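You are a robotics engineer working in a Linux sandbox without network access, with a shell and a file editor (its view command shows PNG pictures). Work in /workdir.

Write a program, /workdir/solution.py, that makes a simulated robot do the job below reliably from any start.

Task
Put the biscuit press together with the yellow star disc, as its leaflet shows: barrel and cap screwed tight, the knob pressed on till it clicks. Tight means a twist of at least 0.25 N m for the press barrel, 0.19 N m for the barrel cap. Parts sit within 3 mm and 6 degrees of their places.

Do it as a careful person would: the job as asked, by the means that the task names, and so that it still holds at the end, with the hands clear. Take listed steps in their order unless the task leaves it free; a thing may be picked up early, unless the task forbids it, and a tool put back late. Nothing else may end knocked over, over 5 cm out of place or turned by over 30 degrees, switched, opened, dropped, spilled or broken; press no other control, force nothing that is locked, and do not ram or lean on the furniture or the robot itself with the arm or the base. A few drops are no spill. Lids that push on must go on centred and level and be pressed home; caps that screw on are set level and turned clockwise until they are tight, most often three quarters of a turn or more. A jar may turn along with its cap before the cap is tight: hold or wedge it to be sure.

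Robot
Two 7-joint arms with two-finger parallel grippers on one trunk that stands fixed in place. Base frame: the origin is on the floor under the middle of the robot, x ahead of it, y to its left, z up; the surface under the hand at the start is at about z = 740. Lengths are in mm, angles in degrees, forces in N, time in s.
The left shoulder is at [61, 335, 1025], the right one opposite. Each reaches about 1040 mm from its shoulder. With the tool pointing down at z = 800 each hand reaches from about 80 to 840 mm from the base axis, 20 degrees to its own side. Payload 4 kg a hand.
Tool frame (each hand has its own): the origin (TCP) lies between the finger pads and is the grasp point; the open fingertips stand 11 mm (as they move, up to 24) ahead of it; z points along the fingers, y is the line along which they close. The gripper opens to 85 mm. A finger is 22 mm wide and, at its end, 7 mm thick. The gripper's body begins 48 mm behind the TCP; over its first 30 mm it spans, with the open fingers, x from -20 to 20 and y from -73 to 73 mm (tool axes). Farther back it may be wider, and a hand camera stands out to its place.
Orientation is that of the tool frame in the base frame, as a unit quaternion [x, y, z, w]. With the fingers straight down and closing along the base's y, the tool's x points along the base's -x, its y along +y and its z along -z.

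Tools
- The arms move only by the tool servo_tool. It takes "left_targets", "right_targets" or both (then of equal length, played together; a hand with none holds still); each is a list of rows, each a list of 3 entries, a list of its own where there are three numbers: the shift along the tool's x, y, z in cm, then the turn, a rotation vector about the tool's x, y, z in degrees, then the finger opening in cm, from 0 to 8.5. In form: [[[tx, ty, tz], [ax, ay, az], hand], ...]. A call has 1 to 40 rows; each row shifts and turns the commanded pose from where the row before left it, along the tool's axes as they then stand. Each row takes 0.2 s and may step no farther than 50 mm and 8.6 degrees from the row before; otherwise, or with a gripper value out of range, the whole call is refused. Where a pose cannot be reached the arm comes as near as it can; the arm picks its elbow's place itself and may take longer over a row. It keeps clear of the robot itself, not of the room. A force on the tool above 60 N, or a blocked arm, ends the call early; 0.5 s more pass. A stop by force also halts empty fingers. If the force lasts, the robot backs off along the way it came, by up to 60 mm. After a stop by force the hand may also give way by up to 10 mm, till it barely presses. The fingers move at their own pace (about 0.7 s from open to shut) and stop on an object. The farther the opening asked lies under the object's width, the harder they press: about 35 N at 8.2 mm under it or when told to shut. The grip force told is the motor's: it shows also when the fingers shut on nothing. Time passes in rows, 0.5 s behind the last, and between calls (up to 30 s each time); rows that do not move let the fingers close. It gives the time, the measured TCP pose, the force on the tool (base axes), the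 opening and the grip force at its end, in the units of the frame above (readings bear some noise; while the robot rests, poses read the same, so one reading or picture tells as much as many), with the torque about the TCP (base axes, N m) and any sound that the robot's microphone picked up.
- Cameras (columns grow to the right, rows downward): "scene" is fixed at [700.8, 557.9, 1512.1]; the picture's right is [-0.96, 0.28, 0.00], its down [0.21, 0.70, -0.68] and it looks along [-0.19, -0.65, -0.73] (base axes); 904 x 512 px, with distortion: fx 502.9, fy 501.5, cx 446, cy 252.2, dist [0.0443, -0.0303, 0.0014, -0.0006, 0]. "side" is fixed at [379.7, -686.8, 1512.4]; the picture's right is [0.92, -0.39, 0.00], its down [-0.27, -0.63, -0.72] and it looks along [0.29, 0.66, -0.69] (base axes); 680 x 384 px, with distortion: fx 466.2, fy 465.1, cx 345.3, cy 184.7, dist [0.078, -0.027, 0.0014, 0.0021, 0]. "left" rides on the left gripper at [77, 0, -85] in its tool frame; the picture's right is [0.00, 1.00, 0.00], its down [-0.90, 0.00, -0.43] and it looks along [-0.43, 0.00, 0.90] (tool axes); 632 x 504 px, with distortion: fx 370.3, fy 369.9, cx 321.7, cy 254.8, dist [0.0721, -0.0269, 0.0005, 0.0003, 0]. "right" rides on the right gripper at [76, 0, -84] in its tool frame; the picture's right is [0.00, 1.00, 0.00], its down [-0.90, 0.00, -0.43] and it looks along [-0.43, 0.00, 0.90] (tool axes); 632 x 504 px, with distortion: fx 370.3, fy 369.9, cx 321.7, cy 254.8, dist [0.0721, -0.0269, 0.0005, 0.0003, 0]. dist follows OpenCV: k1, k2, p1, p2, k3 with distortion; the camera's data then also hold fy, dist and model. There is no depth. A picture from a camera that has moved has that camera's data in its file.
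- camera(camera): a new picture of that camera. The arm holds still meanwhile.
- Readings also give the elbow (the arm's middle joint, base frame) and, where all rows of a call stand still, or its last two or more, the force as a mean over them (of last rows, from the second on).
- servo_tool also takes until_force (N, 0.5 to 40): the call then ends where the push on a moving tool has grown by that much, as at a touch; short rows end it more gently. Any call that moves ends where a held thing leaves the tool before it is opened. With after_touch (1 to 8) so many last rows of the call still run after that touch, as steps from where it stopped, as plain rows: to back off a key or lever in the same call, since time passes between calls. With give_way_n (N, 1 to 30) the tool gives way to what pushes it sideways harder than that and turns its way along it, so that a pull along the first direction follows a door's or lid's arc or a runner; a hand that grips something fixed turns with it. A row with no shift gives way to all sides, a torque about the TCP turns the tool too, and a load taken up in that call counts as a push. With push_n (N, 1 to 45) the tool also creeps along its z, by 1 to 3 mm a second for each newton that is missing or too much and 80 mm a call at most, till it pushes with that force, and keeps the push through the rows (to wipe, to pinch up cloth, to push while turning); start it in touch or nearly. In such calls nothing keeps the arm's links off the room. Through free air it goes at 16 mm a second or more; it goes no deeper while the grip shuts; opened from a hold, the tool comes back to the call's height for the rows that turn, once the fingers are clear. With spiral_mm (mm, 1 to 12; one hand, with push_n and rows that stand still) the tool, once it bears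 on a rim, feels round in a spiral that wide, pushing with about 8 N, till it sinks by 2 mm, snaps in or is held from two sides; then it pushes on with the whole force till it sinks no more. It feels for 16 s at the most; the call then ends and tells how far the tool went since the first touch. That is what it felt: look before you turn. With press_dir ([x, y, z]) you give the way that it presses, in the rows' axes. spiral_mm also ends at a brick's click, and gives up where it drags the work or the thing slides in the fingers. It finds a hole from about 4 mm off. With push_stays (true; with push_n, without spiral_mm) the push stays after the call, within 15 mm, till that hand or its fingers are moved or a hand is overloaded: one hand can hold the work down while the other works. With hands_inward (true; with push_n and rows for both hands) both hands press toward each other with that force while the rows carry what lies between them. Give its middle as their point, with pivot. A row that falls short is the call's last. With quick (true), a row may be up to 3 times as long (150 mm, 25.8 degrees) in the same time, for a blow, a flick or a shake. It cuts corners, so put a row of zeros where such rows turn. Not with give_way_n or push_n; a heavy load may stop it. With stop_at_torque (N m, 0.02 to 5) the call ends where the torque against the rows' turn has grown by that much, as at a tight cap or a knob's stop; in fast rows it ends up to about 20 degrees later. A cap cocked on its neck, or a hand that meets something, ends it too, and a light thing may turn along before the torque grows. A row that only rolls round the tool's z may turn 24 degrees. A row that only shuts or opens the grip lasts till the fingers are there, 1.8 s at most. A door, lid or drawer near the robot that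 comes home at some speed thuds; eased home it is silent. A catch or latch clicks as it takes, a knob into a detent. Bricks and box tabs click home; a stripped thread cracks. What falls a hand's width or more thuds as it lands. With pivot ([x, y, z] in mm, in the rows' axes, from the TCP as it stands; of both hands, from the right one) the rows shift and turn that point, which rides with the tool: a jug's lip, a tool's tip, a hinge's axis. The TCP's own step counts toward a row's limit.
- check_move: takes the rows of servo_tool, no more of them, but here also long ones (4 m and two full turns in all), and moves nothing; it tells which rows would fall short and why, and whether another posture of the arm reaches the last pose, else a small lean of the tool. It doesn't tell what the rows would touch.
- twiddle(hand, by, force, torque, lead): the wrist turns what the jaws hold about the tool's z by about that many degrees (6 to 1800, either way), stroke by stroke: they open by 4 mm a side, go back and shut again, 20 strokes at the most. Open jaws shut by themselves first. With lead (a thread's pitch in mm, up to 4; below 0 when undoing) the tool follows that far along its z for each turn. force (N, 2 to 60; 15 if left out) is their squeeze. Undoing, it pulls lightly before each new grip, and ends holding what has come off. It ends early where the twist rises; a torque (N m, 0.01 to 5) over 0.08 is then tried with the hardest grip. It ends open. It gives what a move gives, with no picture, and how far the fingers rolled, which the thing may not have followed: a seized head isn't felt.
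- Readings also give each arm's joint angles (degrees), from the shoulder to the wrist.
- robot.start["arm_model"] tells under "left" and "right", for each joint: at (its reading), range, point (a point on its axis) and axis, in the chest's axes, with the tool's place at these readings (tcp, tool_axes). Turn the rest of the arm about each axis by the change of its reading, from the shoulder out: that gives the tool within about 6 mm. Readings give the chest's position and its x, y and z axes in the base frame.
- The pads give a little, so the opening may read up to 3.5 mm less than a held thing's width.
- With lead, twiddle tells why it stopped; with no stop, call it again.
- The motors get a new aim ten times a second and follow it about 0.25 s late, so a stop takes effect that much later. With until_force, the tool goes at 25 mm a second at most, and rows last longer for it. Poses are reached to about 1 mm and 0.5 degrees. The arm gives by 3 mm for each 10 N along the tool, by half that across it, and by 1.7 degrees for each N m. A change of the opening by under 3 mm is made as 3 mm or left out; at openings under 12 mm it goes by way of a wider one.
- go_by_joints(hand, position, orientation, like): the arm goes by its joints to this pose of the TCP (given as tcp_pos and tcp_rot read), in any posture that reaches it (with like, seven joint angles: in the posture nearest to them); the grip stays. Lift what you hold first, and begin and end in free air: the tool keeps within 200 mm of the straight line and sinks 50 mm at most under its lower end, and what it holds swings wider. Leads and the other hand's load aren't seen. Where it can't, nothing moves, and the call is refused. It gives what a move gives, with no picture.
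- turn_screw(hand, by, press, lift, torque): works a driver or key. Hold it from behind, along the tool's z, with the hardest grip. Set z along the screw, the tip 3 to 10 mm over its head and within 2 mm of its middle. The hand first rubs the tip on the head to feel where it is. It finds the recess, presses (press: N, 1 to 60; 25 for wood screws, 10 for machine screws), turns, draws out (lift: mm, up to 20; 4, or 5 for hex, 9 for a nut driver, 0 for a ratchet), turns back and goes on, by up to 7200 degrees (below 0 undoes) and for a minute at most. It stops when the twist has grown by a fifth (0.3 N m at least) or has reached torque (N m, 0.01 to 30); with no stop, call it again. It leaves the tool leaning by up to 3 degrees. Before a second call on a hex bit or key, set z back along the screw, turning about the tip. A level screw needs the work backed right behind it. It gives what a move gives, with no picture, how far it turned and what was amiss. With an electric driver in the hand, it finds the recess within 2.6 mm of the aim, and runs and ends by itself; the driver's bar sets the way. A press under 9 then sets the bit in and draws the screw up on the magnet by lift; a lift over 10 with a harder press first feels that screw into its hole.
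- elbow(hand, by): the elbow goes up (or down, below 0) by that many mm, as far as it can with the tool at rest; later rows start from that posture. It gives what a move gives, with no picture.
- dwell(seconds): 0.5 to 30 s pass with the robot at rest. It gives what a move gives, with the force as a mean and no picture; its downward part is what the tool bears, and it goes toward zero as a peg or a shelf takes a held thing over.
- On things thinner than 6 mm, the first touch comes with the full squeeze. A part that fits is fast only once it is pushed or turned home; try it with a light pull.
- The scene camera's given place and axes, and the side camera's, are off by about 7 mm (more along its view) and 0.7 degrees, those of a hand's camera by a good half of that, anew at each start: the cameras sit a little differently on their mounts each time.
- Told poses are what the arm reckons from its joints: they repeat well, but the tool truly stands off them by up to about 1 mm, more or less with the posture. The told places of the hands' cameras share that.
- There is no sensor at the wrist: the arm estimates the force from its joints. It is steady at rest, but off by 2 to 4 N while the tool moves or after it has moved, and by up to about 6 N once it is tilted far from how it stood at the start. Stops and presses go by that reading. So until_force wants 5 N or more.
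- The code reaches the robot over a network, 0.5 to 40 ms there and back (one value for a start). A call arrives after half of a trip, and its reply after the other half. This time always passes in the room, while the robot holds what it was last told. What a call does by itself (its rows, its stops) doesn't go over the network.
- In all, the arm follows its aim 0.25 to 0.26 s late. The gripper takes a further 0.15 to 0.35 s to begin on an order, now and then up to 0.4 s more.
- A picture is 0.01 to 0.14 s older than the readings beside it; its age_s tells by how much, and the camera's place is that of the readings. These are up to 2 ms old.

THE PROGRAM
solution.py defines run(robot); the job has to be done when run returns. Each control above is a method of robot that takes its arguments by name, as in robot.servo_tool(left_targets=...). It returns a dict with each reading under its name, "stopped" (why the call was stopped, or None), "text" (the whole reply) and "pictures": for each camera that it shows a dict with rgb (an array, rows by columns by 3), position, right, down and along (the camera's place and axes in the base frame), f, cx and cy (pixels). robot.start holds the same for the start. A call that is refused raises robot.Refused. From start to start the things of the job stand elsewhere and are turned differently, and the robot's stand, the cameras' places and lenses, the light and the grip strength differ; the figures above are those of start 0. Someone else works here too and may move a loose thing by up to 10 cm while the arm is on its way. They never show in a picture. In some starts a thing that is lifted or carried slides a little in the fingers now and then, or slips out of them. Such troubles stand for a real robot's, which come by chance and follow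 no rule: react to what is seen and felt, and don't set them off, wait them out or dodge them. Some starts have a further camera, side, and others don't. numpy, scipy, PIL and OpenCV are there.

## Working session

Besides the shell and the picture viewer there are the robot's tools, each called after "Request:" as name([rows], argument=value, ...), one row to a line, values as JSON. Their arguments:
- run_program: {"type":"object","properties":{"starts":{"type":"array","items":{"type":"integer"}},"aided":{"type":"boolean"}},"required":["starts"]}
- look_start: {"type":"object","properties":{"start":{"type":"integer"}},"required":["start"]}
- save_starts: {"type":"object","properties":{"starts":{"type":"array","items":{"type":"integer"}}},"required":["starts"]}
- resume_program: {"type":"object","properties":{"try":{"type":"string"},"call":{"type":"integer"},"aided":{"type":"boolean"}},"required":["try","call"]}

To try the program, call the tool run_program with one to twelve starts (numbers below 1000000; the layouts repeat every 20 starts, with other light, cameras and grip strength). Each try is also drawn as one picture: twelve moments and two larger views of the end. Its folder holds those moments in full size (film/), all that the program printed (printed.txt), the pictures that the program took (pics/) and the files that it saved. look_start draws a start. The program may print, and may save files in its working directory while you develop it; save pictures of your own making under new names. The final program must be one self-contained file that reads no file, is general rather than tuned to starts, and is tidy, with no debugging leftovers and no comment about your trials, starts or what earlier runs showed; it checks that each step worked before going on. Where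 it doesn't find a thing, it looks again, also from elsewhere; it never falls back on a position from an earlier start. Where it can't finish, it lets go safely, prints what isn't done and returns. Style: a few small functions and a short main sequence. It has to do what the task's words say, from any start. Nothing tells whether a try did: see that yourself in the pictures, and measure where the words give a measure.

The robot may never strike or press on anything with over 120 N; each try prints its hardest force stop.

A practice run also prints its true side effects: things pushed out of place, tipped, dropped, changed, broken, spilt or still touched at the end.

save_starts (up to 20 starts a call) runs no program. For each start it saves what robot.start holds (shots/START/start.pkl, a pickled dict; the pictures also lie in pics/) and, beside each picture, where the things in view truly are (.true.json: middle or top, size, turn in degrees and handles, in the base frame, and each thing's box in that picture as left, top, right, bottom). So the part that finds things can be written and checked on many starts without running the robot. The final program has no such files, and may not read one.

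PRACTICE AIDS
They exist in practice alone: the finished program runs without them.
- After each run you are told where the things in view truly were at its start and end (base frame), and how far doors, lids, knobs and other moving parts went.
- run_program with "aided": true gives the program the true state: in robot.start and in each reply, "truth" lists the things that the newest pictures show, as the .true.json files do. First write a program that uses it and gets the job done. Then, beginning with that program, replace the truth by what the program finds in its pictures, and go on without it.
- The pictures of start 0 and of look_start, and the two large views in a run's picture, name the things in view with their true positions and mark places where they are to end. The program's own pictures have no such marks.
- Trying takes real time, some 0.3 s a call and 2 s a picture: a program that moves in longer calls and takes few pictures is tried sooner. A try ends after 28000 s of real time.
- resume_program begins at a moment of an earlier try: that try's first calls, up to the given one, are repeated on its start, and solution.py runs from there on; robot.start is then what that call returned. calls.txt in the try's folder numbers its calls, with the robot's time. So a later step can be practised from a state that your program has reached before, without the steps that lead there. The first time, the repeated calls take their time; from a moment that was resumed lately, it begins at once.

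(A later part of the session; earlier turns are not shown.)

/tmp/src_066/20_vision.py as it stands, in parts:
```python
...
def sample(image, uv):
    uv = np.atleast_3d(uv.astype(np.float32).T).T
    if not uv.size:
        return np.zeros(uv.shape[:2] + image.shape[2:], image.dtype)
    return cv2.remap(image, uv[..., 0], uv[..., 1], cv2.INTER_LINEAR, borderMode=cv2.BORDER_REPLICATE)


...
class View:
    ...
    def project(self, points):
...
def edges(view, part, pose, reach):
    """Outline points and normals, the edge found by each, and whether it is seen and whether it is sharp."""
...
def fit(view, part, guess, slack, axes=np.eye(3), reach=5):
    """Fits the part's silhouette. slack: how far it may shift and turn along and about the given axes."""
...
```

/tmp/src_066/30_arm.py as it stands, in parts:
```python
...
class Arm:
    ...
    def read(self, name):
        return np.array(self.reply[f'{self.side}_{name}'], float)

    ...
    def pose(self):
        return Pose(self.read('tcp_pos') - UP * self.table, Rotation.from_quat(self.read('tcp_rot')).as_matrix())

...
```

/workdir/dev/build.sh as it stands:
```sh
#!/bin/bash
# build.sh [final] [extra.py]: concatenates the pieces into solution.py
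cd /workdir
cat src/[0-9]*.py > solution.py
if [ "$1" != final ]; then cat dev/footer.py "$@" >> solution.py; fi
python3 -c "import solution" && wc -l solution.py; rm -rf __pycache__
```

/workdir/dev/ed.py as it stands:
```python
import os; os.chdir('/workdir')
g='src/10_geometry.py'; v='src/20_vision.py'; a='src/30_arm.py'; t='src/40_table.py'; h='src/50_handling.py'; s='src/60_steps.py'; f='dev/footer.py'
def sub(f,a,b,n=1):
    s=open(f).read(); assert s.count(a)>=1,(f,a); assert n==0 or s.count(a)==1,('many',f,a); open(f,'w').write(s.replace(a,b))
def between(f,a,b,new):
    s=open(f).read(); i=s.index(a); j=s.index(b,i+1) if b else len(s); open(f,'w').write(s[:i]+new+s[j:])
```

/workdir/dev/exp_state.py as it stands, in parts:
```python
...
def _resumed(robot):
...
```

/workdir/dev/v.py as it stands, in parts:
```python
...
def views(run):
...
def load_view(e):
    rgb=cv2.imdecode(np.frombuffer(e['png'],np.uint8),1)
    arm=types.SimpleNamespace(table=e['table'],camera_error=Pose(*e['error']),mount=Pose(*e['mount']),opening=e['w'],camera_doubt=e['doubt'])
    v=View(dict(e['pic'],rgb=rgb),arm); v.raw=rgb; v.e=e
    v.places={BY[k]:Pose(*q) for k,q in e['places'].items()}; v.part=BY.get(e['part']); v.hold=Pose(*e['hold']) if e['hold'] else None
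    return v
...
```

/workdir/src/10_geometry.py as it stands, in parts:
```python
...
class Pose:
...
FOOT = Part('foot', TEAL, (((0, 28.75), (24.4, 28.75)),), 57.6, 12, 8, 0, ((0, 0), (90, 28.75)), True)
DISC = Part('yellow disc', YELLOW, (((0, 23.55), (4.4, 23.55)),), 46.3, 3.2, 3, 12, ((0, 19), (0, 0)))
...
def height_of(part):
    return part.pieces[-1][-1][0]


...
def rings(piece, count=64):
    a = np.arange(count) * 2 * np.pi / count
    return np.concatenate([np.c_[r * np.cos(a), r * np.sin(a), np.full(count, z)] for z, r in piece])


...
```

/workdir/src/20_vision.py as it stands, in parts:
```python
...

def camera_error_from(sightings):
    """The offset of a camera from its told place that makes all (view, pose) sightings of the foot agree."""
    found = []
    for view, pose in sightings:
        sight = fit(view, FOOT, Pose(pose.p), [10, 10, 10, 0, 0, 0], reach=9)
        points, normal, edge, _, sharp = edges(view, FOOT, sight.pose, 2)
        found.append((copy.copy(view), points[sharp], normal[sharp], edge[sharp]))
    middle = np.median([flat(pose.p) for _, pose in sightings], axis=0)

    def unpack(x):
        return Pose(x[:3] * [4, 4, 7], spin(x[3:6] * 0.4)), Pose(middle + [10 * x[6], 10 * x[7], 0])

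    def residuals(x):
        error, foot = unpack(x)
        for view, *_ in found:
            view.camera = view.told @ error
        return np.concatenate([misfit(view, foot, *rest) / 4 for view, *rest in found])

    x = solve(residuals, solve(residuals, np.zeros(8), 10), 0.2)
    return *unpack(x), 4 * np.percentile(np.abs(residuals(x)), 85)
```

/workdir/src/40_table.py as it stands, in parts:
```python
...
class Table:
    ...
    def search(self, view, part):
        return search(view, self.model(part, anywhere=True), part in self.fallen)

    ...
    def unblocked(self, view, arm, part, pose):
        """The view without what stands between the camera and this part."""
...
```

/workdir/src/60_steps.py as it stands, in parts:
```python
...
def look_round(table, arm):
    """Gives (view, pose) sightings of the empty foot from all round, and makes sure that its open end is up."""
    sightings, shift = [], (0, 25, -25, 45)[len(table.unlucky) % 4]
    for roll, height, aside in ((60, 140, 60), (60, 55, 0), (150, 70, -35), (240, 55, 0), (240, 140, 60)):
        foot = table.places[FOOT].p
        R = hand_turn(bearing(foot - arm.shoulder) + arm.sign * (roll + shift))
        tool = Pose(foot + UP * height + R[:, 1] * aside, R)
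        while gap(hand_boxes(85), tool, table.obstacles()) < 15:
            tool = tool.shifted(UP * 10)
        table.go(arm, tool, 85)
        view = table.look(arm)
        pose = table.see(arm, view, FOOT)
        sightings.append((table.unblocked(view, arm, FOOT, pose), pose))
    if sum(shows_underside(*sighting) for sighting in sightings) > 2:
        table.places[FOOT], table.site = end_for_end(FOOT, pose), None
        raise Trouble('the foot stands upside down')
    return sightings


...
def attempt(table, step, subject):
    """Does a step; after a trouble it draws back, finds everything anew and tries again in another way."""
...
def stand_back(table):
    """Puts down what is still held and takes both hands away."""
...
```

```bash
cd /workdir; grep -v " \. [LR] " runs/070_start447/log.txt | grep -v "view [0-9]" | cut -c1-190 | head -120
```

```text
   9.9 c4  > survey 
   9.9 c5    = choose look over the table price 5 of 65/65
  25.9 c9    = choose look over the table price 7 of 73/73
  29.0 c12    = choose look over the table price 12 of 35/35
  33.1 c14  = survey foot [644.4  31.2  -0. ] ax [0. 0. 1.]; barrel [ 554.1 -108.5   23.4] ax [-0.5  0.9  0. ]; cap [ 665.5 -101.1    0. ] ax [0. 0. 1.]; yellow disc [ 580.2 -253.8   19. ] a
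  33.1 c14  > feel_table left
  33.1 c15    = choose feel the table price 18 of 22/24
  42.9 c18  > feel_table right
  46.0 c20    = choose feel the table price 11 of 21/24
  55.9 c23  > calibrate left
  55.9 c23    > place_foot 
  55.9 c23      > pick foot
  55.9 c24        = choose take the foot price 10 of 337/504
  59.6 c26        = see foot [645.7  25.4  -0. ] score 1.00 share 1.00 err [-0.3 -6.6  0.2] true [646.0, 32.0, 752.0] tilt 0 yaw -57.0
  62.6 c29        = see foot [641.9  23.6  -0. ] score 0.95 share 1.00 err [-4.1 -8.4  0.2] true [646.0, 32.0, 752.0] tilt 0 yaw -57.0
  65.6 c32      > set_down right
  65.6 c33        = choose set the foot down price 67 of 48/54
  77.2 c40    > look_round left
  85.8 c44      = see foot [400.6  87.5   0. ] score 0.99 share 1.00 err [-0.4 -1.5  0.2] true [401.0, 89.0, 752.0] tilt 0 yaw -7.0
  87.2 c46      = see foot [401.   90.8   0. ] score 0.99 share 1.00 err [0.  1.8 0.2] true [401.0, 89.0, 752.0] tilt 0 yaw -7.0
  90.7 c48      = see foot [397.   87.1   0. ] score 0.99 share 0.95 err [-4.  -1.9  0.2] true [401.0, 89.0, 752.0] tilt 0 yaw -7.0
  95.0 c51      = see foot [401.2  86.    0. ] score 1.00 share 1.00 err [ 0.2 -3.   0.2] true [401.0, 89.0, 752.0] tilt 0 yaw -7.0
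  97.5 c54      = see foot [401.4  90.1   0. ] score 1.00 share 1.00 err [0.4 1.1 0.2] true [401.0, 89.0, 752.0] tilt 0 yaw -7.0
  97.5 c54    = camera_error_from [-2.8  0.6  9.9] [0.19, 0.35, -0.05] foot [400.9  88.4   0. ] res 0.61
  97.5 c54  > calibrate right
  97.5 c54    > place_foot 
  97.5 c54    > look_round right
 106.8 c58      = see foot [406.2  92.3   0. ] score 1.00 share 1.00 err [5.2 3.3 0.2] true [401.0, 89.0, 752.0] tilt 0 yaw -7.0
 108.3 c60      = see foot [409.5  95.9   0. ] score 0.90 share 1.00 err [8.5 6.9 0.2] true [401.0, 89.0, 752.0] tilt 0 yaw -7.0
 111.8 c62      = see foot [410.9  82.3   0. ] score 1.00 share 0.86 err [ 9.9 -6.7  0.2] true [401.0, 89.0, 752.0] tilt 0 yaw -7.0
 116.7 c65      = see foot [393.3  86.2  -0. ] score 1.00 share 1.00 err [-7.7 -2.8  0.2] true [401.0, 89.0, 752.0] tilt 0 yaw -7.0
 118.1 c67      = see foot [398.9  89.5  -0. ] score 1.00 share 1.00 err [-2.1  0.5  0.2] true [401.0, 89.0, 752.0] tilt 0 yaw -7.0
 118.1 c67      TROUBLE in look_round the foot stands upside down
 118.1 c67  > withdraw 
 121.2 c70  > calibrate right
 121.2 c70    > place_foot 
 121.2 c70      > pick foot
 121.2 c71        = choose take the foot price 30 of 68/144
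 127.1 c73        = lose LOST foot [409.6  90.4  24.4]
 127.1 c73        TROUBLE in see the foot is not seen where it was
 127.1 c73  > withdraw 
 130.4 c76  > survey 
 130.4 c77    = choose look over the table price 2 of 113/113
 133.8 c80    = choose look over the table price 6 of 65/65
 140.2 c84    = choose look over the table price 5 of 111/111
 144.8 c87  = survey barrel [ 581.6 -122.8   23.4] ax [-0.4  0.9  0. ]; cap [674.1 -93.1   0. ] ax [0. 0. 1.]; yellow disc [ 580.1 -253.9   19. ] ax [0. 0. 1.]; plunger [ 747.8 -236.6    0. 
 144.8 c87  > calibrate right
 144.8 c87    > place_foot 
 144.8 c87      > pick foot
 144.8 c88        = choose take the foot price 13 of 354/504
 148.2 c90        = see foot [400.9  88.6  -0. ] score 1.00 share 1.00 err [-0.1 -0.4  0.2] true [401.0, 89.0, 752.0] tilt 0 yaw -7.0
 151.2 c93        = see foot [400.7  88.6  -0. ] score 0.92 share 1.00 err [-0.3 -0.4  0.2] true [401.0, 89.0, 752.0] tilt 0 yaw -7.0
 155.2 c96      > set_down left
 155.2 c97        = choose set the foot down price 61 of 39/54
 157.4 c99        > measure_hold 
 157.4 c99        = measure_hold foot moved [ 0.8 -0.2 -0.3] (underside [ 0.8 -0.2 -0.3]) turned [ 0.2 -0.1 -0.1] scores 0.95 err [-0.2  0.5 -0.8] true [399.0, -1.0, 780.0] tilt 0 yaw 3.0
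 165.4 c104      > look_round left
 172.2 c107        = see foot [398.8   1.2   0. ] score 1.00 share 1.00 err [-0.2  0.2  0.2] true [399.0, 1.0, 752.0] tilt 0 yaw 3.0
 173.6 c109        = see foot [398.6   0.8   0. ] score 1.00 share 1.00 err [-0.4 -0.2  0.2] true [399.0, 1.0, 752.0] tilt 0 yaw 3.0
 177.9 c112        = see foot [398.6   0.7   0. ] score 1.00 share 1.00 err [-0.4 -0.3  0.2] true [399.0, 1.0, 752.0] tilt 0 yaw 3.0
 182.9 c115        = see foot [398.7   0.8   0. ] score 1.00 share 1.00 err [-0.3 -0.2  0.2] true [399.0, 1.0, 752.0] tilt 0 yaw 3.0
 184.4 c117        = see foot [398.7   0.3   0. ] score 1.00 share 1.00 err [-0.3 -0.7  0.2] true [399.0, 1.0, 752.0] tilt 0 yaw 3.0
 184.4 c117    > look_round right
 195.1 c122      = see foot [403.1   6.    0. ] score 1.00 share 1.00 err [4.1 5.  0.2] true [399.0, 1.0, 752.0] tilt 0 yaw 3.0
 196.6 c124      = lose LOST foot [403.1   6.    0. ]
 196.6 c124      TROUBLE in see the foot is no longer where it was
 196.6 c124  > withdraw 
 199.7 c127  > survey 
 199.7 c128    = choose look over the table price 3 of 116/116
 204.5 c131    = choose look over the table price 5 of 65/65
 211.2 c136    = choose look over the table price 6 of 110/110
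 214.5 c138  = survey barrel [ 581.6 -122.8   23.4] ax [-0.4  0.9  0. ]; cap [674.1 -92.9   0. ] ax [0. 0. 1.]; yellow disc [ 580.1 -253.8   19. ] ax [0. 0. 1.]; plunger [ 747.9 -236.4    0.
 214.5 c138  > calibrate right
 214.5 c138    > place_foot 
 214.5 c138      > pick foot
 214.5 c139        = choose take the foot price 13 of 373/504
 218.0 c141        = see foot [442.7  81.9  -0. ] score 1.00 share 1.00 err [-0.3 -0.1  0.2] true [443.0, 82.0, 752.0] tilt 0 yaw 8.0
 221.1 c144        = see foot [442.   81.7  -0. ] score 0.89 share 1.00 err [-1.  -0.3  0.2] true [443.0, 82.0, 752.0] tilt 0 yaw 8.0
 224.4 c147      > set_down left
 224.4 c148        = choose set the foot down price 65 of 39/54
 227.2 c150        > measure_hold 
 227.2 c150        = measure_hold foot moved [ 0.7  0.  -0.1] (underside [ 0.7  0.1 -0.1]) turned [-0.2  0.   0.1] scores 0.95 err [-0.1  0.7 -0.6] true [399.0, 0.0, 780.0] tilt 0 yaw -32.0
 235.0 c155      > look_round left
 236.3 c157        = see foot [399.2   0.3   0. ] score 0.98 share 1.00 err [-0.8 -0.7  0.2] true [400.0, 1.0, 752.0] tilt 0 yaw -32.0
 237.8 c159        = see foot [399.1  -0.1   0. ] score 1.00 share 1.00 err [-0.9 -1.1  0.2] true [400.0, 1.0, 752.0] tilt 0 yaw -32.0
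 241.0 c161        = see foot [399.9   0.5   0. ] score 1.00 share 1.00 err [-0.1 -0.5  0.2] true [400.0, 1.0, 752.0] tilt 0 yaw -32.0
 246.1 c164        = see foot [399.4   0.3   0. ] score 1.00 share 1.00 err [-0.6 -0.7  0.2] true [400.0, 1.0, 752.0] tilt 0 yaw -32.0
 247.6 c166        = see foot [399.8  -0.1   0. ] score 1.00 share 1.00 err [-0.2 -1.1  0.2] true [400.0, 1.0, 752.0] tilt 0 yaw -32.0
 247.6 c166    > look_round right
 256.5 c169      = see foot [404.5   0.5   0. ] score 1.00 share 1.00 err [ 4.5 -0.5  0.2] true [400.0, 1.0, 752.0] tilt 0 yaw -32.0
 258.0 c171      = see foot [410.2  -0.5   0. ] score 1.00 share 1.00 err [10.2 -1.5  0.2] true [400.0, 1.0, 752.0] tilt 0 yaw -32.0
 263.5 c174      = see foot [399.5  -9.2   0. ] score 1.00 share 0.86 err [ -0.5 -10.2   0.2] true [400.0, 1.0, 752.0] tilt 0 yaw -32.0
 268.3 c177      = see foot [391.9   6.5   0. ] score 1.00 share 1.00 err [-8.1  5.5  0.2] true [400.0, 1.0, 752.0] tilt 0 yaw -32.0
 271.1 c180      = see foot [398.    4.4   0. ] score 1.00 share 1.00 err [-2.   3.4  0.2] true [400.0, 1.0, 752.0] tilt 0 yaw -32.0
 271.1 c180      TROUBLE in look_round the foot stands upside down
 271.1 c180  > withdraw 
 274.2 c183  > calibrate right
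 274.2 c183    > place_foot 
 274.2 c183      > pick foot
 274.2 c184        = choose take the foot price 31 of 75/144
 281.7 c186        = see foot [407.8   3.6  24.4] score 0.99 share 1.00 err [7.8 2.6 0.2] true [400.0, 1.0, 752.0] tilt 0 yaw -32.0
 285.7 c190        = see foot [487.3 -76.6  24.4] score 0.44 share 1.00 err [ 87.3 -77.6   0.2] true [400.0, 1.0, 752.0] tilt 0 yaw -32.0
 285.7 c190        TROUBLE in pick the foot is not between the fingers
 285.7 c190  > withdraw 
 297.0 c198  > calibrate right
 297.0 c198    > place_foot 
 297.0 c198      > pick foot
 297.0 c199        = choose take the foot price 42 of 50/144
 302.6 c201        = lose LOST foot [487.3 -76.6  24.4]
 302.6 c201        TROUBLE in see the foot is not seen where it was
 302.6 c201  > withdraw 
 307.5 c204  > survey 
 307.5 c205    = choose look over the table price 4 of 108/108
 316.3 c210    = choose look over the table price 5 of 65/65
 319.2 c213    = choose look over the table price 4 of 118/118
 322.2 c215  = survey barrel [ 566.3 -105.4   23.4] ax [-0.5  0.9  0. ]; cap [674.3 -92.8   0. ] ax [0. 0. 1.]; yellow disc [ 580.2 -253.6   19. ] ax [0. 0. 1.]; plunger [ 747.9 -236.3    0.
 322.2 c215  > calibrate right
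 322.2 c215    > place_foot 
 322.2 c215      > pick foot
 322.2 c216        = choose take the foot price 14 of 354/504
```

```bash
cd /workdir; grep -n "camera_error_from" runs/070_start447/log.txt | cut -c1-200; grep -n " c19[0-1] \| c18[6-9] " runs/070_start447/log.txt | cut -c1-200; cat dev/load.py; cat dev/v.py | head -40; grep -l "upside down" runs/*/printed.txt
```

```text
73:  97.5 c54    = camera_error_from [-2.8  0.6  9.9] [0.19, 0.35, -0.05] foot [400.9  88.4   0. ] res 0.61
352: 361.5 c244    = camera_error_from [-5.7 -4.6 13.3] [-0.1, -0.07, 0.23] foot [411.5  44.6   0. ] res 0.54
269: 281.7 c186        view 48 right
270: 281.7 c186        = see foot [407.8   3.6  24.4] score 0.99 share 1.00 err [7.8 2.6 0.2] true [400.0, 1.0, 752.0] tilt 0 yaw -32.0
271: 282.9 c187        . R servo 2  [403.5   7.7  51.4] yaw -45 lean 45.2 w 85.2 F [-0.8, -0.3, -1.9] J [ 61  56 -14  89  54  73  29] ez 520 
272: 284.8 c188        . R servo 7 {'until_force': 10} [403.5   7.1  22.8] yaw -45 lean 44.9 w 85.2 F [1.6, 2.3, -1.8] J [ 61  59 -13  89  55  70  27] ez 502 
273: 285.7 c189        . R servo 2  [403.5   8.   23.3] yaw -45 lean 44.8 w 85.2 F [0.7, 1.5, -2.0] J [ 61  59 -13  89  55  70  27] ez 502 
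274: 285.7 c190        view 49 right
275: 285.7 c190        = see foot [487.3 -76.6  24.4] score 0.44 share 1.00 err [ 87.3 -77.6   0.2] true [400.0, 1.0, 752.0] tilt 0 yaw -32.0
276: 285.7 c190        TROUBLE in pick the foot is not between the fingers
277: 285.7 c190  > withdraw 
278: 286.7 c191    . R servo 1  [403.7   8.   23.7] yaw -45 lean 44.9 w 85.2 F [0.6, 1.6, -2.0] J [ 61  59 -13  89  55  70  27] ez 502 
import glob,sys,types
sys.path.insert(0,'/workdir/dev')
S=types.ModuleType('S')
exec(compile(''.join(open(f).read() for f in sorted(glob.glob('/workdir/src/[0-9]*.py'))),'/workdir/dev/all.py','exec'),S.__dict__)
open('/workdir/dev/all.py','w').write(''.join(open(f).read() for f in sorted(glob.glob('/workdir/src/[0-9]*.py'))))
globals().update({k:v for k,v in S.__dict__.items() if not k.startswith('__')})
np.set_printoptions(precision=2,suppress=True,linewidth=200)
NAMES={'foot':'biscuit press foot','yellow disc':'yellow star disc','barrel':'press barrel','plunger':'press plunger','cap':'barrel cap','knob':'plunger knob'}
def truth_of(tr,part):
    for t in tr if isinstance(tr,list) else tr['things']:
        if t['name']==NAMES[part.name]: return t
def view_of(e,fix=None):
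    tool=Pose(np.array(e['p'])-UP*740,Rotation.from_quat(e['q']).as_matrix())
    arm=types.SimpleNamespace(table=740,camera_error=fix or Pose([0,0,0]),mount=tool.inv()@camera_pose(e['pic'],740),opening=e['w'],camera_doubt=0 if fix else 5)
    v=View(e['pic'],arm); v.raw=e['pic']['rgb']; return v
def overlay(v,items,crop=None,k=1,mask=True):
    im=v.raw[...,::-1].copy()
    if mask: im[(v.clear==0)]=im[(v.clear==0)]*0.7+np.array([60,0,0])
    x0=y0=0
    if crop is not None:
        uv=np.concatenate([v.project(p@body_of(part)) for part,p in items]); x0,y0=np.maximum(uv.min(0)-crop,0).astype(int); x1,y1=np.maximum(uv.max(0)+crop,[x0+5,y0+5]).astype(int); im=im[y0:y1,x0:x1]
        if im.size==0: return np.zeros((10,10,3),np.uint8)
    im=cv2.resize(im,None,fx=k,fy=k,interpolation=cv2.INTER_CUBIC)
    for part,p in items:
        pts,n,e,seen,sharp=edges(v,part,p,2); uv=v.project(p@pts); good=sharp&(np.abs(misfit(v,p,pts,n,e))<1)
        for q,g,s in zip(uv,good,seen):
            cv2.circle(im,tuple(int(round(a)) for a in (q-[x0,y0]+0.5)*k-0.5),1 if k>1 else 0,(0,255,0) if g else (0,0,255) if s else (255,0,0),-1)
    return im
"""Loads the logged views of a run."""
from load import *
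import pickle, mont
BY={p.name:p for p in PARTS}
def views(run):
    out=[]
    for e in pickle.load(open(f'/workdir/runs/{run}/views.pkl','rb')):
        rgb=cv2.imdecode(np.frombuffer(e['png'],np.uint8),1)
        arm=types.SimpleNamespace(table=e['table'],camera_error=Pose(*e['error']),mount=Pose(*e['mount']),opening=e['w'],camera_doubt=e['doubt'])
        v=View(dict(e['pic'],rgb=rgb),arm); v.raw=rgb; v.e=e
        v.places={BY[k]:Pose(*q) for k,q in e['places'].items()}; v.part=BY.get(e['part']); v.hold=Pose(*e['hold']) if e['hold'] else None
        out.append(v)
    return out
def show(run,ns,cols=3,w=632):
    V=views(run); ims=[]
    for n in ns:
        v=V[n]; items=[(p,q) for p,q in v.places.items() if in_view(v,p,q)>0.3]+([(v.part,v.tool@v.hold)] if v.part else [])
        ims.append(overlay(v,items,mask=False))
    mont.mont(ims,'/workdir/dev/m1.png',cols,w,int(w*504/632),ns)
def load_view(e):
    rgb=cv2.imdecode(np.frombuffer(e['png'],np.uint8),1)
    arm=types.SimpleNamespace(table=e['table'],camera_error=Pose(*e['error']),mount=Pose(*e['mount']),opening=e['w'],camera_doubt=e['doubt'])
    v=View(dict(e['pic'],rgb=rgb),arm); v.raw=rgb; v.e=e
    v.places={BY[k]:Pose(*q) for k,q in e['places'].items()}; v.part=BY.get(e['part']); v.hold=Pose(*e['hold']) if e['hold'] else None
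    return v
if __name__=='__main__':
    show(sys.argv[1],[int(a) for a in sys.argv[2:]])
runs/047_start155/printed.txt
runs/047_start157/printed.txt
runs/048_start140/printed.txt
runs/070_start447/printed.txt
```

```bash
cd /workdir/dev; export OMP_NUM_THREADS=1; grep -n "view " ../runs/070_start447/log.txt | sed -n 14,22p | cut -c1-60; python3 v.py 070_start447 15 16 17 18 48 49
```

```text
80: 106.8 c58      view 13 right
83: 108.3 c60      view 14 right
86: 111.8 c62      view 15 right
90: 116.7 c65      view 16 right
93: 118.1 c67      view 17 right
105: 127.1 c73        view 18 right
115: 133.8 c79    view 19 right
118: 137.2 c82    view 20 right
123: 144.8 c87    view 21 left
```

View /workdir/dev/m1.png

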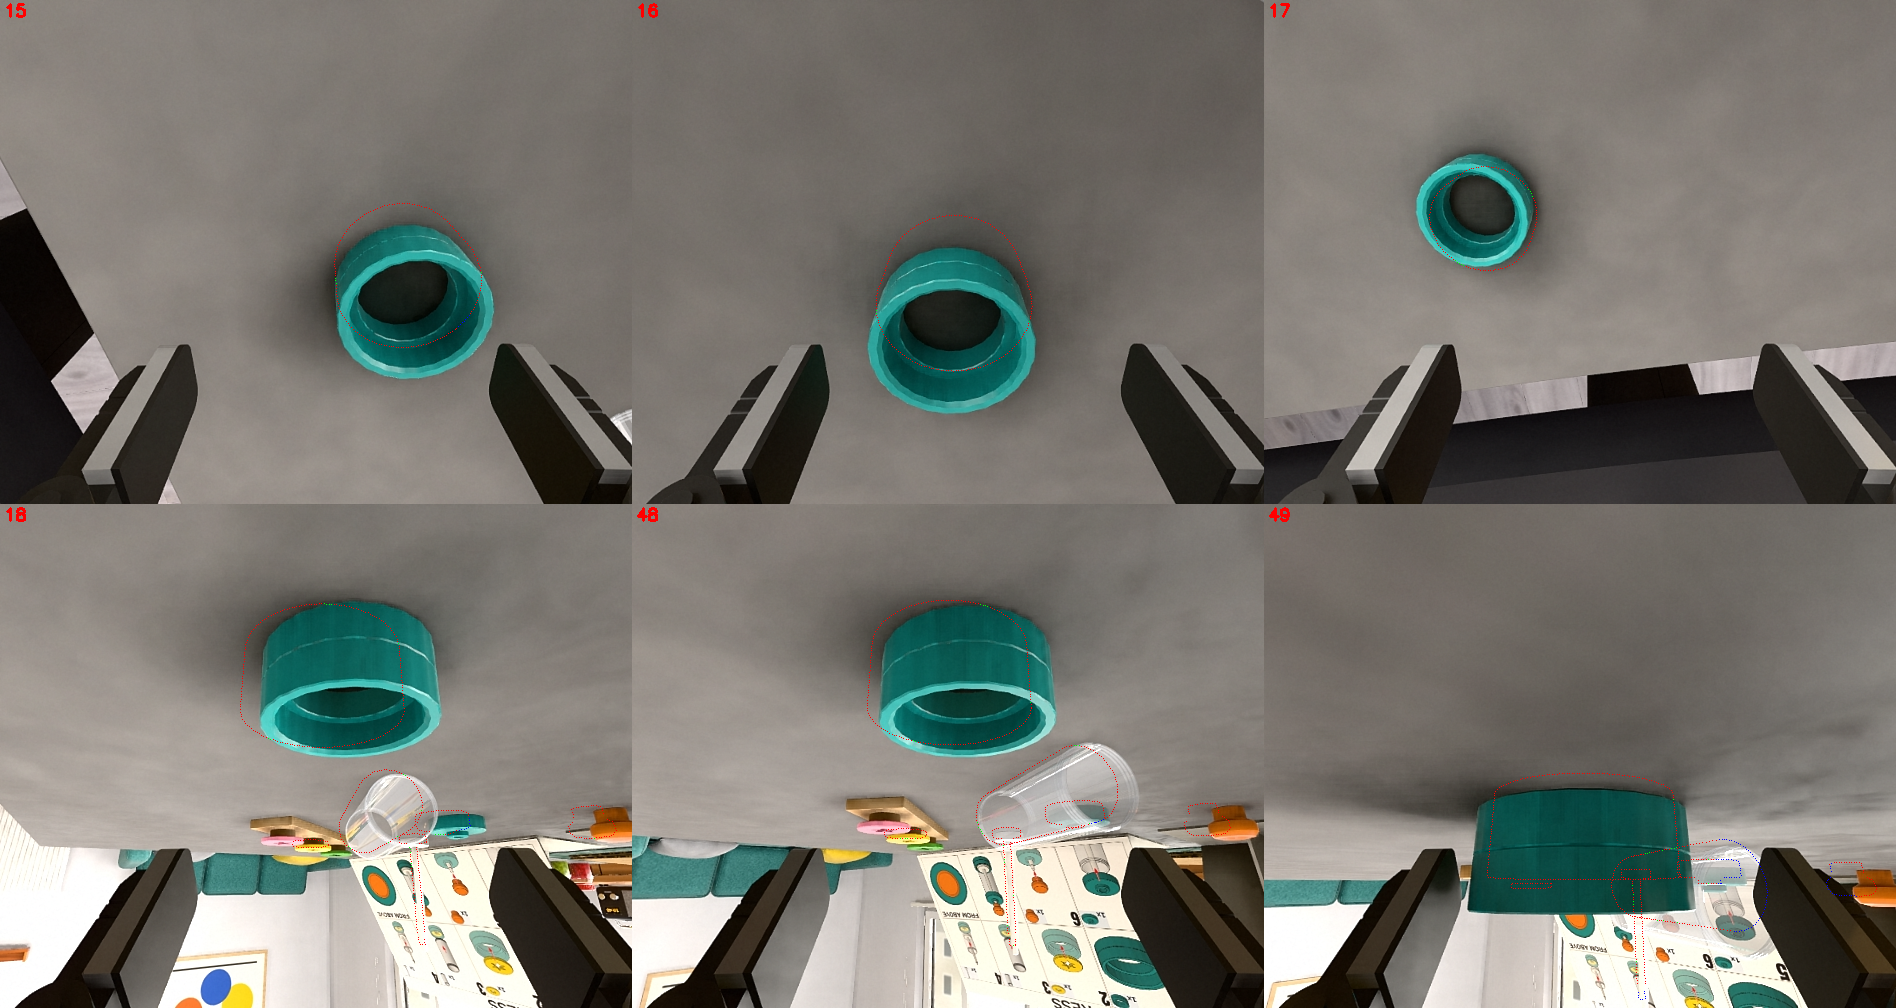

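```bash
cd /workdir/dev; export OMP_NUM_THREADS=1; cat > t29.py <<'E'
from v import *
import re,os
from multiprocessing import Pool
def val(view,pose):
    circles = (view.project(pose @ rings([(height_of(FOOT), r)])) for r in (21.5, 26.3))
    inner, outer = (sample(view.rgb, circle)[0].sum(1) + 30 for circle in circles)
    return np.median(np.abs(np.log(inner / outer)))
def one(run):
    try: L=open(f'/workdir/runs/{run}/log.txt').read().split('\n'); E=pickle.load(open(f'/workdir/runs/{run}/views.pkl','rb'))
    except Exception: return []
    out=[]
    for i,l in enumerate(L):
        if '> look_round' in l:
            row=[]
            for k,m in enumerate(L[i+1:i+40]):
                if '>' in m[:40] and 'view' not in m: break
                s=re.search(r'= see foot \[([^\]]*)\].*?(tilt (\d+))?( yaw \S+)?$',m)
                if s:
                    n=[x for x in L[:i+1+k] if re.search(r' view \d+',x)][-1]; n=int(re.search(r' view (\d+)',n)[1])
                    v=load_view(E[n]); p=Pose(np.array(s[1].split(),float)*[1,1,0])
                    f=fit(v,FOOT,p,[10,10,10,0,0,0],reach=9)
                    row.append((val(v,p),val(v,f.pose),f.score)); t=re.search(r'tilt (\d+)',m)
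                if len(row)==5: break
            if len(row)==5: out.append((run,t and t[1],np.array(row)))
    return out
runs=[r for r in sorted(os.listdir('/workdir/runs')) if r[:3] in('047','048','059','060','063','067','069','070')]
with Pool(8) as P: R=sum(P.map(one,runs),[])
print(len(R))
for run,t,r in R:
    a,b=np.median(r[:,0]),np.median(r[:,1])
    if min(a,b)<0.33 or r[:,2].min()<0.8: print(run,t,'old %.2f new %.2f'%(a,b),r[:,1],r[:,2])
print(np.percentile([np.median(r[:,1]) for _,_,r in R],[5,10,50,90]))
E
python3 t29.py
```

```text
124
069_start447 0 old 0.25 new 0.91 [0.95 0.24 0.91 0.78 0.97] [1.   0.19 1.   1.   1.  ]
070_start447 0 old 0.18 new 0.90 [0.94 0.5  0.9  0.8  0.94] [1.   0.27 1.   1.   1.  ]
070_start447 0 old 0.17 new 0.84 [0.84 0.53 0.8  0.97 1.05] [1.   0.29 1.   1.   1.  ]
070_start447 0 old 0.21 new 0.96 [0.99 1.12 0.88 0.77 0.96] [1. 1. 1. 1. 1.]
[0.76 0.79 0.9  1.04]
```

```bash
cd /workdir/dev; export OMP_NUM_THREADS=1; cat ../runs/047_start155/printed.txt ../runs/047_start157/printed.txt ../runs/048_start140/printed.txt; grep -n "upside" -B12 ../runs/047_start155/log.txt | grep -v " \. [LR] " | cut -c1-170|head -30; cat ../runs/069_start450/printed.txt; grep -n "camera_error_from\|see foot" ../runs/069_start450/log.txt | cut -c1-170; cat exp_flip.py exp_over.py
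```

```text
turning the foot over on purpose
Trouble: the foot is not between the fingers.
Trouble: the foot is not between the fingers.
Trouble: the foot stands upside down.
Trouble: the yellow disc slipped out of the fingers.
Trouble: the yellow disc slipped out of the fingers.
Trouble: the yellow disc is not seen where it was.
Trouble: the left arm was stopped: stopped in row 7 (left hand): the force on the tool changed by as much as was asked; the commanded pose now lies on the row's line, as far along as the tool got.
Trouble: the yellow disc slipped out of the fingers.
Traceback (most recent call last):
  File "solution.py", line 1492, in run
    try: _run(_Robot(robot))
         ~~~~^^^^^^^^^^^^^^^
  File "solution.py", line 1400, in run
    attempt(table, fit_part, to_do[0])
    ~~~~~~~^^^^^^^^^^^^^^^^^^^^^^^^^^^
  File "solution.py", line 1373, in attempt
    return step(table, subject)
  File "solution.py", line 1503, in fit_part
    if part is BARREL: raise KeyboardInterrupt_('enough')
                       ^^^^^^^^^^^^^^^^^^^^^^^^^^^^^^^^^^
<run_path>.KeyboardInterrupt_: enough

t=451 calls=303 views=61 cpu=66
turning the foot over on purpose
Trouble: the foot stands upside down.
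Traceback (most recent call last):
  File "solution.py", line 1492, in run
    try: _run(_Robot(robot))
         ~~~~^^^^^^^^^^^^^^^
  File "solution.py", line 1400, in run
    attempt(table, fit_part, to_do[0])
    ~~~~~~~^^^^^^^^^^^^^^^^^^^^^^^^^^^
  File "solution.py", line 1373, in attempt
    return step(table, subject)
  File "solution.py", line 1503, in fit_part
    if part is BARREL: raise KeyboardInterrupt_('enough')
                       ^^^^^^^^^^^^^^^^^^^^^^^^^^^^^^^^^^
<run_path>.KeyboardInterrupt_: enough

t=314 calls=198 views=41 cpu=41
dropped foot [ 471. -125.  125.]
Trouble: the foot slipped out of the fingers.
Trouble: the foot stands upside down.
Trouble: the foot is not between the fingers.
Trouble: the foot is not between the fingers.
Trouble: the foot is no longer where it was.
Trouble: the foot stands upside down.
Trouble: the foot is not between the fingers.
Trouble: the foot is not seen where it was.
Trouble: the foot stands upside down.
dropped yellow disc [458. -19.  99.]
Trouble: the yellow disc slipped out of the fingers.
Trouble: the barrel does not meet the thread, so its other end goes down.
dropped plunger [476.   8. 303.]
Trouble: the plunger slipped out of the fingers.
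Trouble: the plunger does not go in.
dropped cap [457.  49. 211.]
Trouble: the cap slipped out of the fingers.
dropped knob [484.  36. 167.]
Trouble: the knob slipped out of the fingers.
The press is put together.
t=1242 calls=799 views=122 cpu=90
133- 182.5 c97    = see foot [399.7  -5.2   0. ] score 1.00 share 1.00 err [ 0.7 -4.2 -0.8] true [399.0, -1.0, 753.0] tilt 180 yaw -38.0
135- 185.7 c99    view 18 left
136- 185.7 c99    = see foot [402.8  -2.5   0. ] score 0.95 share 0.99 err [ 3.8 -1.5 -0.8] true [399.0, -1.0, 753.0] tilt 180 yaw -38.0
139- 190.5 c102    view 19 left
140- 190.5 c102    = see foot [399.7   0.2   0. ] score 1.00 share 1.00 err [ 0.7  1.2 -0.8] true [399.0, -1.0, 753.0] tilt 180 yaw -38.0
143- 193.2 c105    view 20 left
144- 193.2 c105    = see foot [399.1  -0.7   0. ] score 1.00 share 1.00 err [ 0.1  0.3 -0.8] true [399.0, -1.0, 753.0] tilt 180 yaw -38.0
145: 193.2 c105    TROUBLE in calibrate the foot stands upside down
Trouble: the views of the foot do not agree.

t=213 calls=135 views=32 cpu=26
44:  77.5 c34        = see foot [ 625.6 -112.7   -0. ] score 0.99 share 1.00 err [ 3.6 -2.7  0.2] true [622.0, -110.0, 752.0] tilt 0 yaw -165.0
48:  80.6 c37        = see foot [ 625.3 -112.8   -0. ] score 0.96 share 1.00 err [ 3.3 -2.8  0.2] true [622.0, -110.0, 752.0] tilt 0 yaw -165.0
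66: 103.0 c52      = see foot [467.3   4.    0. ] score 1.00 share 1.00 err [5.3 1.  0.2] true [462.0, 3.0, 752.0] tilt 0 yaw 146.0
69: 104.4 c54      = see foot [484.5 -85.2   0. ] score 0.99 share 0.70 err [ 6.5  1.8 -0.8] true [478.0, -87.0, 753.0] tilt 1 yaw 152.0
72: 108.5 c56      = see foot [473.4 -81.7   0. ] score 1.00 share 0.90 err [-4.6  6.3  0.2] true [478.0, -88.0, 752.0] tilt 0 yaw 152.0
75: 111.7 c58      = see foot [469.9 -90.4   0. ] score 1.00 share 1.00 err [-8.1 -2.4  0.2] true [478.0, -88.0, 752.0] tilt 0 yaw 152.0
78: 113.5 c60      = see foot [470.  -88.4   0. ] score 1.00 share 1.00 err [-8.  -0.4  0.2] true [478.0, -88.0, 752.0] tilt 0 yaw 152.0
79: 113.5 c60    = camera_error_from [-1.8 -5.7  1.2] [0.16, 0.1, 0.45] foot [476.9 -86.4   0. ] res 20.17
91: 121.3 c66        = see foot [474.  -81.7   0. ] score 0.99 share 1.00 err [-4.   6.3  0.2] true [478.0, -88.0, 752.0] tilt 0 yaw 152.0
95: 124.2 c69        = see foot [473.5 -80.7   0. ] score 0.98 share 1.00 err [-4.5  7.3  0.2] true [478.0, -88.0, 752.0] tilt 0 yaw 152.0
111: 139.8 c82      = see foot [466.8 -25.2   0. ] score 0.98 share 1.00 err [4.8 2.8 0.2] true [462.0, -28.0, 752.0] tilt 0 yaw 142.0
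114: 141.2 c84      = see foot [466.4 -23.3   0. ] score 1.00 share 1.00 err [4.4 4.7 0.2] true [462.0, -28.0, 752.0] tilt 0 yaw 142.0
117: 144.4 c86      = see foot [455.5 -24.5   0. ] score 1.00 share 0.90 err [-6.5  3.5  0.2] true [462.0, -28.0, 752.0] tilt 0 yaw 142.0
121: 149.0 c89      = see foot [456.6 -34.    0. ] score 1.00 share 1.00 err [-5.4 -6.   0.2] true [462.0, -28.0, 752.0] tilt 0 yaw 142.0
124: 150.8 c91      = see foot [455.6 -32.3  -0. ] score 1.00 share 1.00 err [-6.4 -4.3  0.2] true [462.0, -28.0, 752.0] tilt 0 yaw 142.0
125: 150.8 c91    = camera_error_from [-0.7 -5.3  2. ] [0.26, 0.15, 0.03] foot [461.5 -28.6   0. ] res 0.59
133: 160.3 c95      = see foot [467.9 -28.6   0. ] score 1.00 share 1.00 err [ 5.9 -0.6  0.2] true [462.0, -28.0, 752.0] tilt 0 yaw 142.0
136: 161.8 c97      = see foot [467.1 -27.9   0. ] score 1.00 share 1.00 err [5.1 0.1 0.2] true [462.0, -28.0, 752.0] tilt 0 yaw 142.0
139: 165.0 c99      = see foot [464.  -33.2   0. ] score 0.98 share 0.95 err [ 2.  -5.2  0.2] true [462.0, -28.0, 752.0] tilt 0 yaw 142.0
143: 170.1 c102      = see foot [458.8 -29.7   0. ] score 1.00 share 1.00 err [-3.2 -1.7  0.2] true [462.0, -28.0, 752.0] tilt 0 yaw 142.0
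146: 171.5 c104      = see foot [458.1 -29.1   0. ] score 1.00 share 1.00 err [-3.9 -1.1  0.2] true [462.0, -28.0, 752.0] tilt 0 yaw 142.0
147: 171.5 c104    = camera_error_from [-1.9 -1.3  0.4] [0.64, -0.17, 0.17] foot [463.  -28.8   0. ] res 0.63
168: 185.9 c116      = see foot [463.3 -28.8   0. ] score 1.00 share 0.83 err [ 1.3 -0.8  0.2] true [462.0, -28.0, 752.0] tilt 0 yaw 142.0
180: 196.3 c126      = see foot [462.8 -30.6   0. ] score 0.97 share 1.00 err [ 0.8 -0.6  0.2] true [462.0, -30.0, 752.0] tilt 0 yaw 141.0
_pf=place_foot; _flipped=[]
def place_foot(table):
    if not _flipped:
        _flipped.append(1); table.places[FOOT]=end_for_end(FOOT,table.places[FOOT]); print('turning the foot over on purpose')
    return _pf(table)
_fp=fit_part
def fit_part(table,part):
    if part is BARREL: raise KeyboardInterrupt_('enough')
    return _fp(table,part)
class KeyboardInterrupt_(Exception): pass
import random as _rnd
_done=set(); _DROP=(DISC,)
def _drop_near(f):
    def g(arm,foot,yaw):
        if arm.part in _DROP and arm.part not in _done:
            _done.add(arm.part); r=_rnd.Random(int(arm.pose.p[0]*100)); d=r.uniform(2,22); a=r.uniform(0,360)
            arm.move(arm.pose.shifted(spin(UP*a)@X*d+UP*r.uniform(0,8)))
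            arm.robot.servo_tool(**{arm.side+'_targets':[[[0,0,0],[0,0,0],8.5]]*3})
            print('dropped',arm.part.name,'%.0f mm off'%d); _L('DROPPED',arm.part.name)
            arm.fingers(arm.asked)
        return f(arm,foot,yaw)
    return g
dip_in=_drop_near(dip_in); feel_in=_drop_near(feel_in)
```

```bash
cd /workdir/dev; export OMP_NUM_THREADS=1; python3 - <<'E'
from ed import *
sub(v,'''def camera_error_from(sightings):
''','''def as_seen(view, foot):
    """The standing foot at the distance that its size in this view tells, which need not put it on the table."""
    return max((fit(view, FOOT, Pose(foot.p), [10, 10, 10, 0, 0, 0], reach=r) for r in (9, 18)), key=score_of).pose


def camera_error_from(sightings):
''')
sub(v,'''        sight = fit(view, FOOT, Pose(pose.p), [10, 10, 10, 0, 0, 0], reach=9)
        points, normal, edge, _, sharp = edges(view, FOOT, sight.pose, 2)
''','''        points, normal, edge, _, sharp = edges(view, FOOT, pose, 2)
''')
sub(s,'''        sightings.append((table.unblocked(view, arm, FOOT, pose), pose))
''','''        view = table.unblocked(view, arm, FOOT, pose)
        sightings.append((view, as_seen(view, pose)))
''')
E
cat > t29.py <<'E'
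from v import *
import re,os
from multiprocessing import Pool
def val(view,pose):
    circles = (view.project(pose @ rings([(height_of(FOOT), r)])) for r in (21.5, 26.3))
    inner, outer = (sample(view.rgb, circle)[0].sum(1) + 30 for circle in circles)
    return np.median(np.abs(np.log(inner / outer)))
def one(run):
    try: L=open(f'/workdir/runs/{run}/log.txt').read().split('\n'); E=pickle.load(open(f'/workdir/runs/{run}/views.pkl','rb'))
    except Exception: return []
    out=[]
    for i,l in enumerate(L):
        if 'camera_error_from' in l or 'upside down' in l:
            S_=[];row=[]
            ks=[k for k in range(i) if '= see foot' in L[k]][-5:]
            for k in ks:
                s=re.search(r'= see foot \[([^\]]*)\]',L[k]); n=[x for x in L[:k] if re.search(r' view \d+',x)][-1]; n=int(re.search(r' view (\d+)',n)[1])
                v=load_view(E[n]); p=Pose(np.array(s[1].split(),float)*[1,1,0]); q=as_seen(v,p)
                row.append((val(v,p),val(v,q),fit(v,FOOT,q,[1,1,1,0,0,0],reach=2).score)); t=re.search(r'tilt (\d+)',L[k]); S_.append((v,q))
            e,f,res=camera_error_from(S_)
            m=re.search(r'camera_error_from \[([^\]]*)\].*res (\S+)',l)
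            d=(np.linalg.norm(np.array(m[1].split(),float)-e.p),float(m[2]),res) if m else (0,0,res)
            out.append((run,t and t[1],np.array(row),d,e.p))
    return out
runs=[r for r in sorted(os.listdir('/workdir/runs')) if r[:3] in('047','048','059','060','063','067','069','070')]
with Pool(8) as P: R=sum(P.map(one,runs),[])
print(len(R))
for run,t,r,d,e in R:
    a,b=np.median(r[:,0]),np.median(r[:,1])
    if min(a,b)<0.4 or r[:,2].min()<0.85 or d[0]>0.3 or d[2]>1.2: print(run,t,'old %.2f new %.2f'%(a,b),r[:,1],r[:,2],np.array(d),e)
print(np.percentile([np.median(r[2][:,1]) for r in R],[5,10,50,90]))
print(np.sort([np.linalg.norm(r[4]) for r in R])[-15:])
E
python3 t29.py
```

```text
131
047_start155 180 old 0.01 new 0.01 [0.01 0.01 0.01 0.01 0.01] [1.   1.   0.95 1.   1.  ] [0.   0.   0.41] [ 3.13 -0.86 -2.74]
047_start157 180 old 0.01 new 0.01 [0.01 0.01 0.01 0.02 0.01] [0.98 0.97 1.   1.   1.  ] [ 0.    0.   18.98] [-4.82 -1.4  -0.42]
048_start140 180 old 0.01 new 0.01 [0.01 0.01 0.01 0.01 0.01] [1.   0.99 1.   1.   1.  ] [0.   0.   0.45] [0.91 0.83 5.29]
048_start140 180 old 0.01 new 0.01 [0.   0.01 0.01 0.01 0.01] [0.98 1.   1.   1.   1.  ] [0.   0.   0.46] [0.49 0.83 5.44]
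048_start140 180 old 0.02 new 0.01 [0.01 0.01 0.01 0.01 0.01] [1.   0.99 0.99 1.   1.  ] [0.   0.   0.52] [1.01 0.1  5.33]
059_start173 0 old 0.90 new 0.94 [0.96 0.94 0.92 0.87 0.96] [1.   1.   1.   0.99 0.98] [ 0.06 25.79 25.8 ] [ 0.39  2.45 -5.91]
069_start447 0 old 0.25 new 0.95 [0.95 1.04 0.91 0.78 0.97] [1. 1. 1. 1. 1.] [0.57 0.47 0.47] [-5.76 -4.31 13.36]
069_start450 0 old 0.71 new 0.79 [1.08 1.1  0.79 0.67 0.77] [0.99 0.99 1.   1.   1.  ] [ 0.07 20.17 20.18] [-1.82 -5.66  1.15]
070_start447 0 old 0.18 new 0.94 [0.94 1.07 0.9  0.8  0.94] [1.   0.99 1.   1.   1.  ] [0.   0.   0.51] [-5.98 -3.46 13.14]
070_start447 0 old 0.17 new 0.84 [0.84 0.82 0.8  0.97 1.05] [1. 1. 1. 1. 1.] [0.   0.   0.62] [-6.43 -3.96 13.11]
070_start447 0 old 0.21 new 0.96 [0.99 1.12 0.88 0.77 0.96] [1. 1. 1. 1. 1.] [0.07 0.54 0.54] [-5.73 -4.55 13.25]
[0.72 0.75 0.89 1.02]
[ 8.52  8.99  9.23 10.35 10.41 10.86 11.53 11.62 14.08 14.21 14.32 14.85 15.13 15.13 15.17]
```

```bash
cd /workdir/dev; export OMP_NUM_THREADS=1; cat mkstate.py; grep -n "TROUBLE\|> withdraw\|> pick\|> fit_part" ../runs/067_start437/log.txt | head -20 | cut -c1-150;  grep -n "TROUBLE\|> withdraw\|> pick\|> fit_part" ../runs/067_start438/log.txt | head -12 | cut -c1-150
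```

```text
"""mkstate.py RUN CALL [RUN CALL ...]: writes exp_state.py, which lets run() go on from these calls."""
import sys,pickle,numpy as np
S={}
for run,call in zip(sys.argv[1::2],map(int,sys.argv[2::2])):
    V=[e for e in pickle.load(open(f'/workdir/runs/{run}/views.pkl','rb')) if e['call']<=call]
    t=float([l for l in open(f'/workdir/runs/{run}/calls.txt') if l.split()[0]==str(call)][0].split()[1])
    L=lambda x:[np.array(a).tolist() for a in x]
    arms={s:[dict(table=float(e['table']),error=L(e['error']),mount=L(e['mount'])) for e in V if e['side']==s][-1] for s in('left','right')}
    S[t]=dict(arms=arms,places={k:L(q) for k,q in V[-1]['places'].items()},fitted=V[-1]['fitted'])
open('exp_state.py','w').write('_S=%r\n'%S+'''
def _resumed(robot):
    s=_S[min(_S,key=lambda t:abs(t-robot.start['time']))]; by={p.name:p for p in PARTS}; P=lambda q:Pose(q[0],np.array(q[1]))
    pic=dict(rgb=np.zeros((504,632,3),np.uint8)+9,right=X,down=Y,along=UP,position=[0,0,0],f=370,cx=316,cy=252)
    robot.start=dict(robot.start,pictures=dict(left=pic,right=pic))
    table=Table(robot); table.first_views=[]
    for arm in table.arms:
        a=s['arms'][arm.side]; arm.table=a['table']; arm.camera_error=P(a['error']); arm.mount=P(a['mount']); arm.camera_doubt=0; arm.asked=min(arm.opening,85)
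    table.places={by[k]:P(q) for k,q in s['places'].items()}; table.fitted=[by[k] for k in s['fitted']]; table.site=table.places[FOOT]
    return table
def _truth(arm):
    arm.look(); print([(t['name'][:6],t['centre'],t['tilt'],t['yaw']) for t in _D.truth if t['name'] in('yellow star disc','biscuit press foot')])
''')
32:  56.5 c23      > pick foot
76: 106.3 c54      > pick foot
138: 165.9 c97  > fit_part yellow disc
141: 165.9 c97      > pick yellow disc
152: 174.7 c105        TROUBLE in pick the fingers did not close on the yellow disc
153: 174.7 c105  > withdraw 
157: 178.1 c108  > fit_part yellow disc
160: 178.1 c108      > pick yellow disc
165: 181.2 c111        TROUBLE in see the yellow disc is no longer where it was
166: 181.2 c111  > withdraw 
204: 237.9 c146  > fit_part yellow disc
207: 237.9 c146      > pick yellow disc
212: 241.1 c149        TROUBLE in see the yellow disc is not seen where it was
213: 241.1 c149  > withdraw 
236: 273.8 c169  > fit_part yellow disc
239: 273.8 c169      > pick yellow disc
245: 285.8 c173        TROUBLE in see the yellow disc is not seen where it was
246: 285.8 c173  > withdraw 
282: 344.4 c206  > fit_part yellow disc
285: 344.4 c206      > pick yellow disc
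29:  55.6 c20      > pick foot
92: 119.2 c63  > fit_part yellow disc
95: 119.2 c63      > pick yellow disc
107: 135.7 c72        TROUBLE in pick the fingers did not close on the yellow disc
108: 135.7 c72  > withdraw 
112: 139.2 c75  > fit_part yellow disc
115: 139.2 c75      > pick yellow disc
120: 145.3 c78        TROUBLE in see the yellow disc is no longer where it was
121: 145.3 c78  > withdraw 
146: 183.0 c100  > fit_part yellow disc
149: 183.0 c100      > pick yellow disc
154: 185.7 c103        TROUBLE in see the yellow disc is not seen where it was
```

```bash
cd /workdir/dev; export OMP_NUM_THREADS=1; python3 mkstate.py 067_start437 108 067_start438 75; cat > exp_a.py <<'E'
def _run(robot):
    table=_resumed(robot)
    table.fallen.add(DISC)
    attempt(table,fit_part,DISC)
    stand_back(table)
E
cd ..; dev/build.sh dev/exp_state.py dev/exp_a.py
```

```text
1603 solution.py
```

Request:
resume_program(try="067_start437", call=108, aided=true)

```text
start 437: the program ran to its end; ended at 280 s after 82 calls; force stops 0; side effects: none; picture: runs/071_start437/film.png
truly, at the start (base frame, mm): biscuit press foot middle [715.0, -80.0, 752.0], turned -99.0 degrees; yellow star disc middle [551.0, -277.0, 761.0], turned 59.0 degrees; press plunger middle [620.0, -69.0, 813.0], turned 171.0 degrees; press barrel middle [496.0, -96.0, 763.0], turned -19.0 degrees; barrel cap middle [544.0, 38.0, 750.0], turned -70.0 degrees; plunger knob middle [542.0, 117.0, 754.0], turned -43.0 degrees; pink flower disc middle [485.0, -237.0, 761.0], turned 59.0 degrees; disc rest middle [551.0, -277.0, 749.0], turned 149.0 degrees; pressing block middle [530.0, 385.0, 752.0], turned 90.0 degrees; green clover disc middle [618.0, -318.0, 761.0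], turned 59.0 degrees; pressing block middle [620.0, 385.0, 752.0], turned 90.0 degrees; thrust collar middle [705.0, 385.0, 744.0], turned 90.0 degrees; strainer plate middle [540.0, 490.0, 748.0], turned 90.0 degrees; pressing plate middle [660.0, 490.0, 753.0], turned 90.0 degrees
truly, at the end (base frame, mm): biscuit press foot middle [402.0, 13.0, 752.0], turned 39.0 degrees; yellow star disc middle [401.0, 14.0, 754.0], turned -96.0 degrees; press plunger middle [620.0, -69.0, 813.0], turned 171.0 degrees; press barrel middle [496.0, -96.0, 763.0], turned -19.0 degrees; barrel cap middle [544.0, 38.0, 750.0], turned -70.0 degrees; plunger knob middle [542.0, 117.0, 754.0], turned -43.0 degrees; strainer plate middle [540.0, 490.0, 748.0], turned 90.0 degrees; pressing block middle [530.0, 385.0, 752.0], turned 90.0 degrees; pressing block middle [620.0, 385.0, 752.0], turned 90.0 degrees; pressing plate middle [660.0, 490.0, 753.0], turned 90.0 degrees; disc rest middle [547.0, -308.0, 749.0], turned 151.0 degrees; green clover disc middle [607.0, -326.0, 759.0], turned 44.0 degrees; pink flower disc middle [470.0, -223.0, 749.0], turned 47.0 degrees; thrust collar middle [705.0, 385.0, 744.0], turned 90.0 degrees
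Trouble: the yellow disc does not lie as it did.
Trouble: the yellow disc slipped out of the fingers.
t=280 calls=82 views=14 cpu=6
```

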